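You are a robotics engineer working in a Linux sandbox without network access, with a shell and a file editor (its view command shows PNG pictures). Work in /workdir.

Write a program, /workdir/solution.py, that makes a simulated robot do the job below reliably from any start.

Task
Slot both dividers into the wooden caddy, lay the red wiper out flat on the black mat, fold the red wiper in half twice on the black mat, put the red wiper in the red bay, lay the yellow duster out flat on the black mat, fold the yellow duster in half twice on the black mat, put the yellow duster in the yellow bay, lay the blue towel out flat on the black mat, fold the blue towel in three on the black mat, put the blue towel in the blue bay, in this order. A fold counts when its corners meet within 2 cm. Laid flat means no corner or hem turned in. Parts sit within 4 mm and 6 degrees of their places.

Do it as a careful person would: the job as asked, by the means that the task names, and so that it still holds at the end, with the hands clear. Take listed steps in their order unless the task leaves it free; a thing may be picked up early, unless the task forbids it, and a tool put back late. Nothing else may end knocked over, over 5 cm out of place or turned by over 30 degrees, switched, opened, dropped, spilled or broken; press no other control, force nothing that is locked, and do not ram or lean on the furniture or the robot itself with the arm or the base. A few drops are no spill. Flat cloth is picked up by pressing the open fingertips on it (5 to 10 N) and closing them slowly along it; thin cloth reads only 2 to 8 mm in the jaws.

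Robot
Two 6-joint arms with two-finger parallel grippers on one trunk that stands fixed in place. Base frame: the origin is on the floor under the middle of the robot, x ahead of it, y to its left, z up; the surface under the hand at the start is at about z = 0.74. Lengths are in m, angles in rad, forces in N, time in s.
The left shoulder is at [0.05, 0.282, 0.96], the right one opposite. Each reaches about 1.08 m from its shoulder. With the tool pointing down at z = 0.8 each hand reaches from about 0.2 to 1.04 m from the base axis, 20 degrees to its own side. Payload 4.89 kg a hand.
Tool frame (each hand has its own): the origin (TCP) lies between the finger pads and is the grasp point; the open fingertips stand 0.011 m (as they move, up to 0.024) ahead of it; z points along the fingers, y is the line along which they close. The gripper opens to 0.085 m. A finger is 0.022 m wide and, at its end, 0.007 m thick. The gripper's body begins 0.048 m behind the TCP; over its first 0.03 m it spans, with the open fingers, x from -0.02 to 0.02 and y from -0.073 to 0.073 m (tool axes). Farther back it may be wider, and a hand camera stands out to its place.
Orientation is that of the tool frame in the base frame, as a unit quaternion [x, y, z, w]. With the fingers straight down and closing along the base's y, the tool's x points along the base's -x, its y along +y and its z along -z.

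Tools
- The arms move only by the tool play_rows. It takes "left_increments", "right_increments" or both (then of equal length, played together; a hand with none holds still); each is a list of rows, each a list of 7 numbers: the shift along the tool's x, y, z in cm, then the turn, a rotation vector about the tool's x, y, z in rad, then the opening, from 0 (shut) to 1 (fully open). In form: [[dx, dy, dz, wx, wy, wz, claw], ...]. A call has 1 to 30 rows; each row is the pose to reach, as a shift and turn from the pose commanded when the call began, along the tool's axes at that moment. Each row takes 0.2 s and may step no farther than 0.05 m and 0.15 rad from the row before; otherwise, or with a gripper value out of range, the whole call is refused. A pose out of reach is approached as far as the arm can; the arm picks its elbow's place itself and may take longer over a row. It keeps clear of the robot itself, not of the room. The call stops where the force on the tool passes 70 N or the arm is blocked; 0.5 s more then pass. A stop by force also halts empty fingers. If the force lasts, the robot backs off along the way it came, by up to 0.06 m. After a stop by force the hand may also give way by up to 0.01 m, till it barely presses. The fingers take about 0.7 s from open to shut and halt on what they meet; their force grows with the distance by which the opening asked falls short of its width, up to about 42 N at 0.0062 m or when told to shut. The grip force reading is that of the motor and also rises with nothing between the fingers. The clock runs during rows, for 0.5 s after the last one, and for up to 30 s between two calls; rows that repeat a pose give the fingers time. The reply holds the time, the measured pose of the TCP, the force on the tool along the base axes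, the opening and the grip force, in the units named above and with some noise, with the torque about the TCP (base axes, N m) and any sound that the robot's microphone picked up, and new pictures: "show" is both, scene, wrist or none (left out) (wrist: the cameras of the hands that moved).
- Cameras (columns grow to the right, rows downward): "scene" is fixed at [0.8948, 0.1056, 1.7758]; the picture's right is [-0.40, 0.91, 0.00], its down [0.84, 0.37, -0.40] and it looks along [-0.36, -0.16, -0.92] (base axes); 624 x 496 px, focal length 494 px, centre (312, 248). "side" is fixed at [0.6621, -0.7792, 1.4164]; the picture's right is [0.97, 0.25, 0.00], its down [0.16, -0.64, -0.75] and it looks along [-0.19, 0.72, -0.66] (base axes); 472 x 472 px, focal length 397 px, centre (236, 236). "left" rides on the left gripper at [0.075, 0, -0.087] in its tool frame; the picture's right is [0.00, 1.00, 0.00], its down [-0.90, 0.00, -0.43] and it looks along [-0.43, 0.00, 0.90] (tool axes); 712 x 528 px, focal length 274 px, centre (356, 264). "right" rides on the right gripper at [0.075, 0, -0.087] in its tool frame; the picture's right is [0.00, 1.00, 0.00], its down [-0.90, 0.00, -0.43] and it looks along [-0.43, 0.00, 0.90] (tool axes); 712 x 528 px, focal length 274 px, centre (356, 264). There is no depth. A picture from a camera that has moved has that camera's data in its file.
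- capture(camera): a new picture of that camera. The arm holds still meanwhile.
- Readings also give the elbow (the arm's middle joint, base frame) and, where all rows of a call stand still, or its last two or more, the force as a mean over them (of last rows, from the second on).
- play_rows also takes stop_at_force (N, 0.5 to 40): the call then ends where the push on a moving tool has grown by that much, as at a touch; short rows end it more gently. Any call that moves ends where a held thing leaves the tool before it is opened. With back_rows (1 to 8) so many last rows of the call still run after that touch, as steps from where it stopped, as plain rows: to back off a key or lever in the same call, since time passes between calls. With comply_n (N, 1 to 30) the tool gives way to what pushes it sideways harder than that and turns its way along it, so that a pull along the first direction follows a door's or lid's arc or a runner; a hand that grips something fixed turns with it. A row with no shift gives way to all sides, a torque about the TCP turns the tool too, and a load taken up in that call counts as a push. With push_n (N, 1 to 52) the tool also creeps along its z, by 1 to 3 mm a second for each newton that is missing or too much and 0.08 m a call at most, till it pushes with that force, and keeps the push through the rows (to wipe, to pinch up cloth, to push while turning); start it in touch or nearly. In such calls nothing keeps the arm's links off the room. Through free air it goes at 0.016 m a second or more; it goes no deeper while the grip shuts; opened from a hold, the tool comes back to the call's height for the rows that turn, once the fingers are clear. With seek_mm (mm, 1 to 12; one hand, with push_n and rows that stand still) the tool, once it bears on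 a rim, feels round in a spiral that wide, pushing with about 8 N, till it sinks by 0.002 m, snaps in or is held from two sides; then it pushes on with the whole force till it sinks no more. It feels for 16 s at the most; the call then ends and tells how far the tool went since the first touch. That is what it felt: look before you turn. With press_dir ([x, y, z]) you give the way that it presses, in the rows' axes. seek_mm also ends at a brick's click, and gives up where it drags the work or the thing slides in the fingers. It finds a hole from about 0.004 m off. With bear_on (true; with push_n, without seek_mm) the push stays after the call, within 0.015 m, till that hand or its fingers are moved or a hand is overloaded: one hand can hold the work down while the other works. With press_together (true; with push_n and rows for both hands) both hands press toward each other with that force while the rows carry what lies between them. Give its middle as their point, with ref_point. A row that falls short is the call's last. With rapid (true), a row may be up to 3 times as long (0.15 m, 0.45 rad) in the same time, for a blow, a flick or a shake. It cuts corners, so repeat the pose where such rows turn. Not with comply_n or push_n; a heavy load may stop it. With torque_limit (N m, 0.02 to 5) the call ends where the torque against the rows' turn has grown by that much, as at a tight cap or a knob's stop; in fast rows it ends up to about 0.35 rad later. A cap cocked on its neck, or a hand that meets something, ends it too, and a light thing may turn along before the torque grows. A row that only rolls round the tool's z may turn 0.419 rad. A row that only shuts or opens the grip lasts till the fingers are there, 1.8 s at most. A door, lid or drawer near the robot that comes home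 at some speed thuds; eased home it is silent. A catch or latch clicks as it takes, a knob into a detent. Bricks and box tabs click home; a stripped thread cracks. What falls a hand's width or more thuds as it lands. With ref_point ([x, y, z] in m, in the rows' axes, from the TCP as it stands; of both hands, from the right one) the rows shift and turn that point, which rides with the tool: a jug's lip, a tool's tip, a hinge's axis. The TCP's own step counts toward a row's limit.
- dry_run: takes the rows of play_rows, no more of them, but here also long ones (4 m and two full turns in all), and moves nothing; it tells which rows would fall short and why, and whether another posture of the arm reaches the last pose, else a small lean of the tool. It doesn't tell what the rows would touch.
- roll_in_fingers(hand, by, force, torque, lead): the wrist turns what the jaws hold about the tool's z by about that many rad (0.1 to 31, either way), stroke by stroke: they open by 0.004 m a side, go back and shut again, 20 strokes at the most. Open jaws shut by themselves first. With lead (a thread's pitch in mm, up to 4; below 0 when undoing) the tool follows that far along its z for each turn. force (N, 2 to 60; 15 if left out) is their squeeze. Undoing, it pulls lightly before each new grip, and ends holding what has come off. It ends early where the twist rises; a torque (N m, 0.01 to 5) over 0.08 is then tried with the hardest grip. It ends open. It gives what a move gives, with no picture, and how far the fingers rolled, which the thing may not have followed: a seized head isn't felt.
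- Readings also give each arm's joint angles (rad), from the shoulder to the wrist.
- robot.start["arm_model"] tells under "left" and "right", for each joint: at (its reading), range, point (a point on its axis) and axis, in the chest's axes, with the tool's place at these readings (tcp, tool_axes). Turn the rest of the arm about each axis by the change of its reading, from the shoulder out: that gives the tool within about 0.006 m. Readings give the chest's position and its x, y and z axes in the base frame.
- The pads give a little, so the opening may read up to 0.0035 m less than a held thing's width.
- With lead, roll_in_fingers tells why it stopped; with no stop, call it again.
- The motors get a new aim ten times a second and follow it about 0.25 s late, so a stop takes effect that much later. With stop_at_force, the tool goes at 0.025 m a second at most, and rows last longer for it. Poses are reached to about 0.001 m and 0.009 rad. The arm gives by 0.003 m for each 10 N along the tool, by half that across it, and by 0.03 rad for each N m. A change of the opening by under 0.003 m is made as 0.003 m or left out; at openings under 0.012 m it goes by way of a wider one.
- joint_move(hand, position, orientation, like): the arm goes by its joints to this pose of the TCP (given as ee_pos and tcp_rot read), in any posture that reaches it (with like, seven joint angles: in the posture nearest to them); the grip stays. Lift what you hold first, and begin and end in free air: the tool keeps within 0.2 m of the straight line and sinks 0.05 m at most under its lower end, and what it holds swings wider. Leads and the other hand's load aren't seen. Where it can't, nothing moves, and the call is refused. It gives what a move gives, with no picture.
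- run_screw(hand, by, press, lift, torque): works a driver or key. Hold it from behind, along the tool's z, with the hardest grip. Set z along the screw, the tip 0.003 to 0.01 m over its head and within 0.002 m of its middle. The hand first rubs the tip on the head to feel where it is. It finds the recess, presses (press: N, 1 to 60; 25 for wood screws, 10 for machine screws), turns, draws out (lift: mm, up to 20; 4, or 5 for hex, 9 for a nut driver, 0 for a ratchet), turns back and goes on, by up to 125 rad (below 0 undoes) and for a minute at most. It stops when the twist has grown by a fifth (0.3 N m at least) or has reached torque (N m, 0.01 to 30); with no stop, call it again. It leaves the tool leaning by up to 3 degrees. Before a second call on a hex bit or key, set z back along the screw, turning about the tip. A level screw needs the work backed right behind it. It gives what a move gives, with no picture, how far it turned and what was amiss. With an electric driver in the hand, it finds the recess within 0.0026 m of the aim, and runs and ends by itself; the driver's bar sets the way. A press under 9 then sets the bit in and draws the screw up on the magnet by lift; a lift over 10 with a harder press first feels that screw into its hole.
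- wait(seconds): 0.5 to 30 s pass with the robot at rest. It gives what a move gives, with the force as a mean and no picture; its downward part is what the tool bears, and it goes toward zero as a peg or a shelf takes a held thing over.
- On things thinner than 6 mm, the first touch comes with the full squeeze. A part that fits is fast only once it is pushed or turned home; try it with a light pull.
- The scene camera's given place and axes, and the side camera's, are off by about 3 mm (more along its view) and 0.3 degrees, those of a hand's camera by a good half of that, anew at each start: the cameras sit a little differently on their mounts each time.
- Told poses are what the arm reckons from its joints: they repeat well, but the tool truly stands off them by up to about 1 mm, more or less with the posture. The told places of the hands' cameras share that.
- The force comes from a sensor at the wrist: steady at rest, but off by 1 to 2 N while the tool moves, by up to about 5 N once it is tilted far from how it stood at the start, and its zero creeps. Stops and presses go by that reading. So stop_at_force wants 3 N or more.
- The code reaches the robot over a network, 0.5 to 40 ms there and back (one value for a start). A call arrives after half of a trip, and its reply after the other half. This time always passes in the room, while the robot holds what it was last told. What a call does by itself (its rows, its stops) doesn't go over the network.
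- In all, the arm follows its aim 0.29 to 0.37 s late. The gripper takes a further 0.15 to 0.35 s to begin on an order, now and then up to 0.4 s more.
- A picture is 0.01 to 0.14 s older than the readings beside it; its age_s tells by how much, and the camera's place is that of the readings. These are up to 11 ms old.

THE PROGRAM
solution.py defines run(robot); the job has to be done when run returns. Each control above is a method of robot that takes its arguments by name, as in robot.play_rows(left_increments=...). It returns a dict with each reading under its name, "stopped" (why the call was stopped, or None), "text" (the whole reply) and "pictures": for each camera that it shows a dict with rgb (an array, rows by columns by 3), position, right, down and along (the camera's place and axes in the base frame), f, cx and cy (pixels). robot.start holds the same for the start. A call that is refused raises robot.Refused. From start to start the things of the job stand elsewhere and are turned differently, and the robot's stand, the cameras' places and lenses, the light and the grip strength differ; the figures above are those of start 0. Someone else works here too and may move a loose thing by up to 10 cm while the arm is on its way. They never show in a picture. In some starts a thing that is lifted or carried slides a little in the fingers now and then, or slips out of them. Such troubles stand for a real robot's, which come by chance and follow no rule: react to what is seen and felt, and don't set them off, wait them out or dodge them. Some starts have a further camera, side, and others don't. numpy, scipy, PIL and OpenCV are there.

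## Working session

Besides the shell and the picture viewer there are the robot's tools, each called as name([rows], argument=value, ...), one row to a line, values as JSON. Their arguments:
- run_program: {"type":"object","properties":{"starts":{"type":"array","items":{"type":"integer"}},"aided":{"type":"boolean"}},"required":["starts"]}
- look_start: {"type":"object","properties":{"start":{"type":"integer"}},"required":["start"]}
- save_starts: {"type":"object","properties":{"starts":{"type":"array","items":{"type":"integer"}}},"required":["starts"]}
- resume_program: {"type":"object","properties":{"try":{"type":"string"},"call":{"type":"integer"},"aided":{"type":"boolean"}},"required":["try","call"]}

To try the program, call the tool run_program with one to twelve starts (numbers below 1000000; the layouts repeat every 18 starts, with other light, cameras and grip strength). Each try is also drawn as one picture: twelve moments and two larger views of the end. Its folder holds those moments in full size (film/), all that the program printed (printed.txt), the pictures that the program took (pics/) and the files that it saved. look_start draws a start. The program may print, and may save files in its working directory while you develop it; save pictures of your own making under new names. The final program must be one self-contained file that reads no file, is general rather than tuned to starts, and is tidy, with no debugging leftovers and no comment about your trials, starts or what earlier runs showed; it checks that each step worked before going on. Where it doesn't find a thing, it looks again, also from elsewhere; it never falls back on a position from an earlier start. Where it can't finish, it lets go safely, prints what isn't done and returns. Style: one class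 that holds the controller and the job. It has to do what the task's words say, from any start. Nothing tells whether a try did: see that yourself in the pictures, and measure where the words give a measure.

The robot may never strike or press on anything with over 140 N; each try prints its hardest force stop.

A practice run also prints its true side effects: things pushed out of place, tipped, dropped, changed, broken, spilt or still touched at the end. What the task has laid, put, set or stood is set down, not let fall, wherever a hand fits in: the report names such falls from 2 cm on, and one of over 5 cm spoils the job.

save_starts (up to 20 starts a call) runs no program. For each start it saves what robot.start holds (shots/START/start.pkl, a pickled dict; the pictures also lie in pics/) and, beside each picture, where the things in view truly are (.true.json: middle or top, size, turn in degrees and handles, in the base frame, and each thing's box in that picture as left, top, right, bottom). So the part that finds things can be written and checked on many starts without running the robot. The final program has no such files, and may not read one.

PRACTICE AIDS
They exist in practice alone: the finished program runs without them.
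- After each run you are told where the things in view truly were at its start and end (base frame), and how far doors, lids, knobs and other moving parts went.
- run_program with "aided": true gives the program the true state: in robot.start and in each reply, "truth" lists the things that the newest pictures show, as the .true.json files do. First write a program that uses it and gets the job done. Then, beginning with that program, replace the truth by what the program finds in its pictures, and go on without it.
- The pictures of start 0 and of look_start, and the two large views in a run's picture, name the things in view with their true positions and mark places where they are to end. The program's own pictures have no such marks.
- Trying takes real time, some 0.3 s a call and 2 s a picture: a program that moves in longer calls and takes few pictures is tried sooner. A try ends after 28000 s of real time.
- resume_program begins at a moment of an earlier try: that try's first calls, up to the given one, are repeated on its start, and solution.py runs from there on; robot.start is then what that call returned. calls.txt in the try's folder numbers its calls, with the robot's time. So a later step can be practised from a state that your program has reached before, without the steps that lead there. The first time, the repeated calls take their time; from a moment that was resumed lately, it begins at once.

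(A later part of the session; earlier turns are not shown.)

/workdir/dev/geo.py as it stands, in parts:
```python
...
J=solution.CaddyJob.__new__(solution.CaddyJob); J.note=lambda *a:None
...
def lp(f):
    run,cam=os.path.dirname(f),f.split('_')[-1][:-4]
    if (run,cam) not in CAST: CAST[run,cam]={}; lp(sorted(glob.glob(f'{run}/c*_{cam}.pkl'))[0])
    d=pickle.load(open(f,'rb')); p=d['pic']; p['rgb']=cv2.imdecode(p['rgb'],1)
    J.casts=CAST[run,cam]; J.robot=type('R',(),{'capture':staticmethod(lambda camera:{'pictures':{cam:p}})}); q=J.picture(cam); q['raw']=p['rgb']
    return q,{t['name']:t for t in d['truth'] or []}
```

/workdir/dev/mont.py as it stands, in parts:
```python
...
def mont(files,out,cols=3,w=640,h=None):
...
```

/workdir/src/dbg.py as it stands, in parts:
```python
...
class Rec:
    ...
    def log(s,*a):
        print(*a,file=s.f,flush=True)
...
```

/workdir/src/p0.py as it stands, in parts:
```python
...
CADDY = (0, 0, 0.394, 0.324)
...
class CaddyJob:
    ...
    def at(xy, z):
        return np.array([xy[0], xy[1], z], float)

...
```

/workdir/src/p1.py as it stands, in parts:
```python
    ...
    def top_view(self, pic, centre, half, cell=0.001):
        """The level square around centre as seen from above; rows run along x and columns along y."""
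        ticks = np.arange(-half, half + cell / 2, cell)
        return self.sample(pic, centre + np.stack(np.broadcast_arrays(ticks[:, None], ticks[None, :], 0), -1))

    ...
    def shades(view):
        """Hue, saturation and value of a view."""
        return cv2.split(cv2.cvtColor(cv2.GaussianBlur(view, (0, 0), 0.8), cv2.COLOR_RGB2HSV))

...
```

View /workdir/dev/m.png

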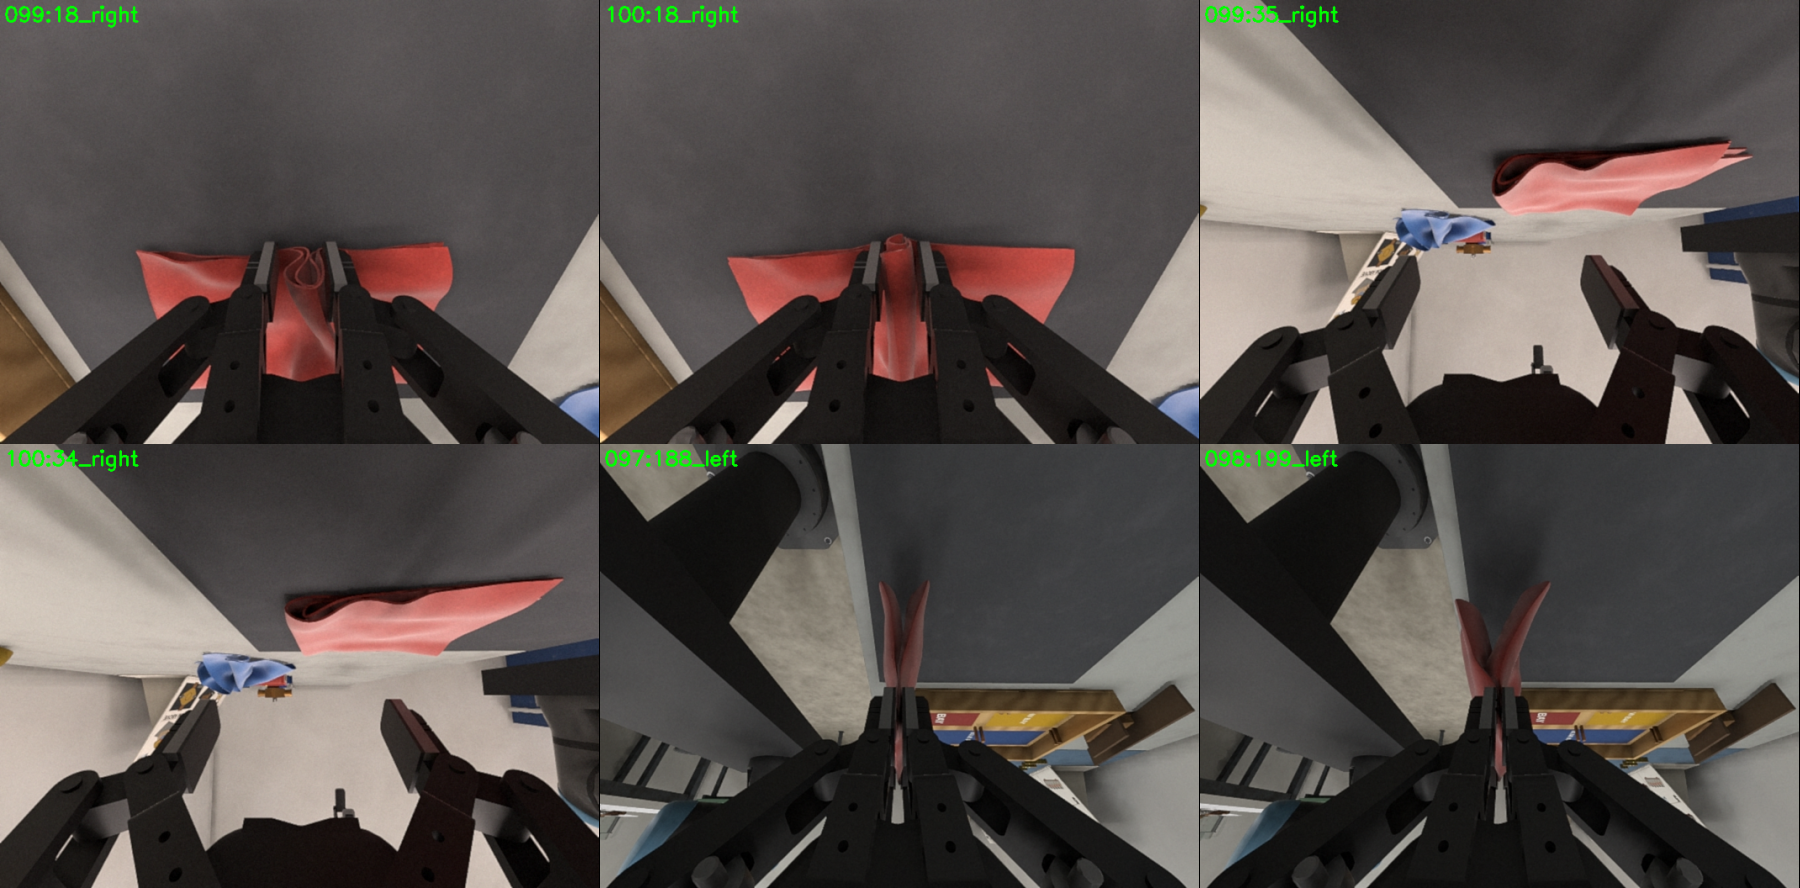

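```bash
cd /workdir; grep -A42 "RES flat" runs/078_start17/log.txt | sed 's/F\[[^]]*\]//g' | cut -c1-190 | head -24; grep -B4 "RES flat" runs/078_start17/log.txt | cut -c1-190; grep -A8 "def fold_in_three" runs/078_start17/solution.py
```

```text
  * RES flat 153
#88 156.0 {'rapid': True} | L [0.3841,0.2823,0.878]  o85.3 | R [0.3592,0.0596,0.8779]  o85.3
#89 157.4  | L [0.384,0.2825,0.7674]  o53.9 | R [0.3591,0.0599,0.7672]  o54.5
#90 164.2 {'push_n': 6} | L [0.3835,0.2818,0.7694]  o2.9 | R [0.3596,0.0598,0.7699]  o3.2
#91 165.0  | L [0.3833,0.2821,0.7882]  o2.9 | R [0.3586,0.0601,0.7877]  o3.2
#92 168.5  | L [0.5337,0.2681,0.7771]  o2.9 | R [0.5085,0.0449,0.7767]  o3.2
#93 168.5 capture{'camera': 'left'}
  * FOLD down -12,135 51,124 13,-136 -51,-123 h35
#94 171.1  | L [0.5612,0.2658,0.8503]  o24.1 | R [0.537,0.0426,0.8497]  o24.1
#95 173.1  | L [0.5612,0.2651,0.8852]  o33.9 | R [0.5365,-0.0376,0.8848]  o33.9
#96 175.6 {'rapid': True} | L [0.5192,0.1739,0.9304]  o85.3 | R [0.4388,-0.2062,1.0132]  o85.3
#97 175.6 capture{'camera': 'left'}
  * truth blue 0.33 0.771 [[0.502, 0.025, 0.745], [0.44, 0.038, 0.759], [0.478, 0.298, 0.754], [0.544, 0.286, 0.746]]
  * SEE blue  o2.9/3.2 A236 33%
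  * FOLD Q276/72/282/94 a12 o2.9/3.2 -11,137 51,124 13,-136 -53,-124 h27
#98 177.7 {'rapid': True} | L [0.4769,0.2844,0.8784]  o85.3 | R [0.4384,0.0443,0.8776]  o85.3
#99 179.8  | L [0.4771,0.2844,0.7726]  o13.3 | R [0.439,0.0436,0.7723]  o12.8
#100 181.5 {'push_n': 8} | L [0.4771,0.2842,0.7714]  o13.3 | R [0.4392,0.0438,0.7718]  o12.8
#101 182.6  | L [0.4762,0.2843,0.8366]  o13.3 | R [0.4388,0.0436,0.8369]  o12.8
#102 184.5  | L [0.4762,0.2843,0.8856]  o33.9 | R [0.4382,-0.0354,0.885]  o33.9
#103 186.8 {'rapid': True} | L [0.5195,0.1739,0.9304]  o85.3 | R [0.439,-0.2057,1.0144]  o85.3
#104 186.8 capture{'camera': 'left'}
  * truth blue 0.33 0.77 [[0.502, 0.024, 0.745], [0.438, 0.035, 0.756], [0.472, 0.298, 0.748], [0.542, 0.287, 0.746]]
  * SEE blue  A235 33%
#87 153.9 capture{'camera': 'left'}
  * truth blue 0.98 0.756 [[0.531, 0.025, 0.745], [0.278, 0.049, 0.756], [0.307, 0.316, 0.745], [0.552, 0.297, 0.748]]
  * SEE blue  A698 98%
  * FLAT [10, 6, 5, 3, 11, 7] [3, 5, 2, 4] 6
  * RES flat 153
    def fold_in_three(self, quad):
        """Pinch up the line a third of the way in from a quad's first side and lay it on the opposite side."""
        grips = self.ridge_grips(quad, 1 / 3, 0.025)
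        self.take(grips, 0.054)
        start, end = self.middle(grips), quad[2:].mean(0)
        way, reach = self.unit(end - start), self.distance(start, end) / 2 - 0.014
        path = [(reach * (1 - np.cos(angle)), 0.008 + 0.06 * np.sin(angle), 0.1 * angle) for angle in np.linspace(0, np.pi, 9)[2:]]
        self.let_go(self.trail(grips, start, way, path, step=0.02))
```

```bash
cd /workdir; cat src/fake.py; cat dev/geo.py; cat dev/ed.py; ls runs/030_start3/ | tr '\n' ' '; sed -n 28,40p runs/030_start3/calls.txt | cut -c1-150
```

```text
# offline smoke test: kinematic fake robot with a drawn scene; reports poses that the arm model calls out of reach
import sys,os,traceback,numpy as np,cv2
from scipy.spatial.transform import Rotation as R
sys.path.insert(0,'/workdir/dev'); from geo import *
os.makedirs('/tmp/f',exist_ok=True); os.chdir('/tmp/f'); S=solution
RGB={'red':(180,45,40),'yellow':(200,160,20),'blue':(40,80,160)}
class F:
    class Refused(Exception): pass
    def __init__(s,k):
        s.start,T=load(k); s.st=dict(s.start); s.st.pop('pictures'); s.mat=np.array(T['black mat']['top']); s.cad=np.r_[s.mat[:2]+[.055,-.35],0]; s.rng=np.random.default_rng(k); s.bad=set(); s.n={}; s.calls=set()
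    def play_rows(s,**kw):
        P={}; names=[f.name for f in traceback.extract_stack()]; s.calls|=set(names); where='/'.join([n for n in names if n not in('play','move','go','call','play_rows','carry','trail')][-2:])
        for h in('left','right'):
            rows=kw.get(h+'_increments'); r=R.from_quat(s.st[h+'_tcp_rot']); P[h]=[(np.array(s.st[h+'_ee_pos']),r)]*30
            if not rows: continue
            assert 1<=len(rows)<=30; a=np.vstack([np.zeros(7),rows]); m=3 if kw.get('rapid') else 1
            assert np.linalg.norm(np.diff(a[:,:3],axis=0),axis=1).max()<=5*m+1e-6, 'step'
            rs=R.from_rotvec(a[:,3:6]); assert (rs[:-1].inv()*rs[1:]).magnitude().max()<=0.15*m,'turn'
            assert a[:,6].min()>=0 and a[:,6].max()<=1
            P[h]=[(s.st[h+'_ee_pos']+r.apply(x[:3])/100,r*q) for x,q in zip(a[1:],rs[1:])]; n=len(rows)
            if not all(J.reaches(h,*p) for p in P[h]): s.bad.add('reach '+h+' '+where)
            s.st[h+'_ee_pos']=np.round(P[h][-1][0],4).tolist(); s.st[h+'_tcp_rot']=P[h][-1][1].as_quat().tolist(); s.st[h+'_opening']=max(0.003,a[-1,6]*0.085)
        if min(J.clearance({h:P[h][i] for h in P}) for i in range(n-1,-1,-2))<0.002: s.bad.add('touch '+where)
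        s.st['clock']+=0.5+0.2*n; s.st['stopped']=None; s.st['text']=''
        return dict(s.st)
    def capture(s,camera):
        h=camera; r=R.from_quat(s.st[h+'_tcp_rot']); fr=[f for f,_ in traceback.walk_stack(sys._getframe())]; names=[f.f_code.co_name for f in fr]; loc={k:v for f in fr[:0:-1] for k,v in f.f_locals.items()}
        p=dict(rgb=np.full((528,712,3),170,np.uint8),f=274,cx=356,cy=264,position=s.st[h+'_ee_pos']+r.apply([.075,0,-.087]),right=r.apply([0,1,0]),down=r.apply([-.9025,0,-.4307]),along=r.apply([-.4307,0,.9025]))
        def poly(P,c):
            if ((P-p['position'])@p['along']).min()>.02: cv2.fillPoly(p['rgb'],[np.int32(J.project(p,P)*16)],c,cv2.LINE_AA,4)
        def box(pose,b,z,c): poly(np.c_[J.placed(np.array(pose),J.box_corners(b)),[z]*4],c)
        col=loc.get('colour','red'); m=np.r_[s.mat[:2],0]
        if r.apply([0,0,1])[2]>-0.5:
            o=S.OTHER[h]; poly(s.st[o+'_ee_pos']+R.from_quat(s.st[o+'_tcp_rot']).apply([[0,0,0],[.06,0,.24],[0,.02,.34],[-.03,.05,.25]]),RGB[col])
        else:
            box(m,(0,0,.33,.33),.744,(60,60,62)); box(s.cad,S.CADDY,.746,(200,165,120))
            for c,b in S.PATCHES.items(): box(s.cad,b,.746,RGB[c])
            for n,x in (('long',.29),('short',.25)): box(s.cad,(x,0,.006,max(S.SLOTS[n][2:])),.796,(105,75,55))
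            if 'folded' in names: box(m+[.06,0,.05],(0,0,*loc['size'][::-1]),.746,RGB[col])
            elif 'lower_hem' in names: box(m+[.06,0,.05],(0,0,.12,.25),.746,RGB[col])
            elif 'look_at_cloth' in names:
                n=s.n[col]=s.n.get(col,0)+1
                if n<=2: box(m+{'red':(.26,0,.3),'yellow':(.42,0,.3),'blue':(.22,.28,.3)}[col],(0,0,.1,.17),.746,RGB[col])
                else:
                    q=J.placed(m+[0,0,s.rng.uniform(-.15,.15)],J.box_corners((0,0,*S.CLOTHS[col])))+s.rng.normal(0,.005*(n<9),(4,2))
                    if n<6: q=np.vstack([q[1:],q[0]*.84+q[3]*.16,q[0]*.84+q[1]*.16])
                    poly(np.c_[q,[.746]*len(q)],RGB[col])
        return {'pictures':{camera:p}}
for k in map(int,sys.argv[1:]):
    f=F(k); S.run(f)
    L=open('log.txt').read().split('\n'); print(k,int(f.st['clock']),'; '.join(l[4:60].replace('ACT ','') for l in L if l.startswith(('  * ACT','  * TROUBLE')))[:300],f.bad); print('\n'.join(l for l in L if l and not l.startswith(('#','  * ')))[-700:],end='')
import pickle,json,sys,cv2,glob,warnings,os,numpy as np
warnings.simplefilter('ignore')
sys.path.insert(0,'/workdir'); import solution
J=solution.CaddyJob.__new__(solution.CaddyJob); J.note=lambda *a:None
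def load(k):
    st=pickle.load(open(f'/workdir/shots/{k}/start.pkl','rb')); T={t['name']:t for f in glob.glob(f'/workdir/shots/{k}/pics/*.true.json') for t in json.load(open(f))['things']}; return st,T
CAST={}
def lp(f):
    run,cam=os.path.dirname(f),f.split('_')[-1][:-4]
    if (run,cam) not in CAST: CAST[run,cam]={}; lp(sorted(glob.glob(f'{run}/c*_{cam}.pkl'))[0])
    d=pickle.load(open(f,'rb')); p=d['pic']; p['rgb']=cv2.imdecode(p['rgb'],1)
    J.casts=CAST[run,cam]; J.robot=type('R',(),{'capture':staticmethod(lambda camera:{'pictures':{cam:p}})}); q=J.picture(cam); q['raw']=p['rgb']
    return q,{t['name']:t for t in d['truth'] or []}
def sub(p,*pairs):
    p='/workdir/src/'+p; s=open(p).read()
    for a,b in zip(pairs[::2],pairs[1::2]):
        if isinstance(a,tuple): i=s.index(a[0]); j=s.index(a[1],i+1) if a[1] else len(s); s=s[:i]+b+s[j:]
        else:
            assert a in s,a
            s=s.replace(a,b)
    open(p,'w').write(s)
c003_left.pkl c005_left.pkl c008_right.pkl c010_right.pkl c012_right.pkl c014_right.pkl c016_right.pkl c018_right.pkl c020_right.pkl c022_right.pkl calls.txt film film.png log.txt pics printed.txt solution.py 28 38.2 s play_rows
29 39.7 s play_rows
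30 42.0 s play_rows
```

```bash
cd /workdir; cat > /tmp/t.py <<'EOF'
import sys; sys.path.insert(0,'/workdir/dev')
from geo import *; from mont import mont
ims=[]
for r in sorted(glob.glob('/workdir/runs/077*'))+sorted(glob.glob('/workdir/runs/030*')):
    L=open(r+'/log.txt').read().split('\n')
    ns=[int(L[i-1].split()[0][1:]) for i,l in enumerate(L) if l.startswith('  * CADDY') and L[i-1].startswith('#')]
    if len(ns)<6: continue
    pic,T=lp(f'{r}/c{ns[5]:03d}_right.pkl')
    c=J.at(T['wooden caddy']['centre'],.79)+[.1,0,0]
    v=J.top_view(pic,c,.3); h,s,val=J.shades(v); light=np.percentile(val[(s<.25)&(val>0)],80)
    m=(np.abs(h-21)<8.5)&(s>.15)&(s<.5)&(val<.95*light)
    m2=(np.abs(h-23)<14)&(s>.15)&(val<.95*light)
    im=np.uint8((v[...,::-1]*255).clip(0,255)); o=np.zeros_like(im); o[m2]=(90,0,0); o[cv2.medianBlur(np.uint8(m),5)>0]=(255,255,255)
    ims+= [np.hstack([im[:,130:470],o[:,130:470]])]
mont(ims[:8],'/workdir/dev/m.png',4,450,400)
EOF
python3 /tmp/t.py
```

```text
(no output)
```

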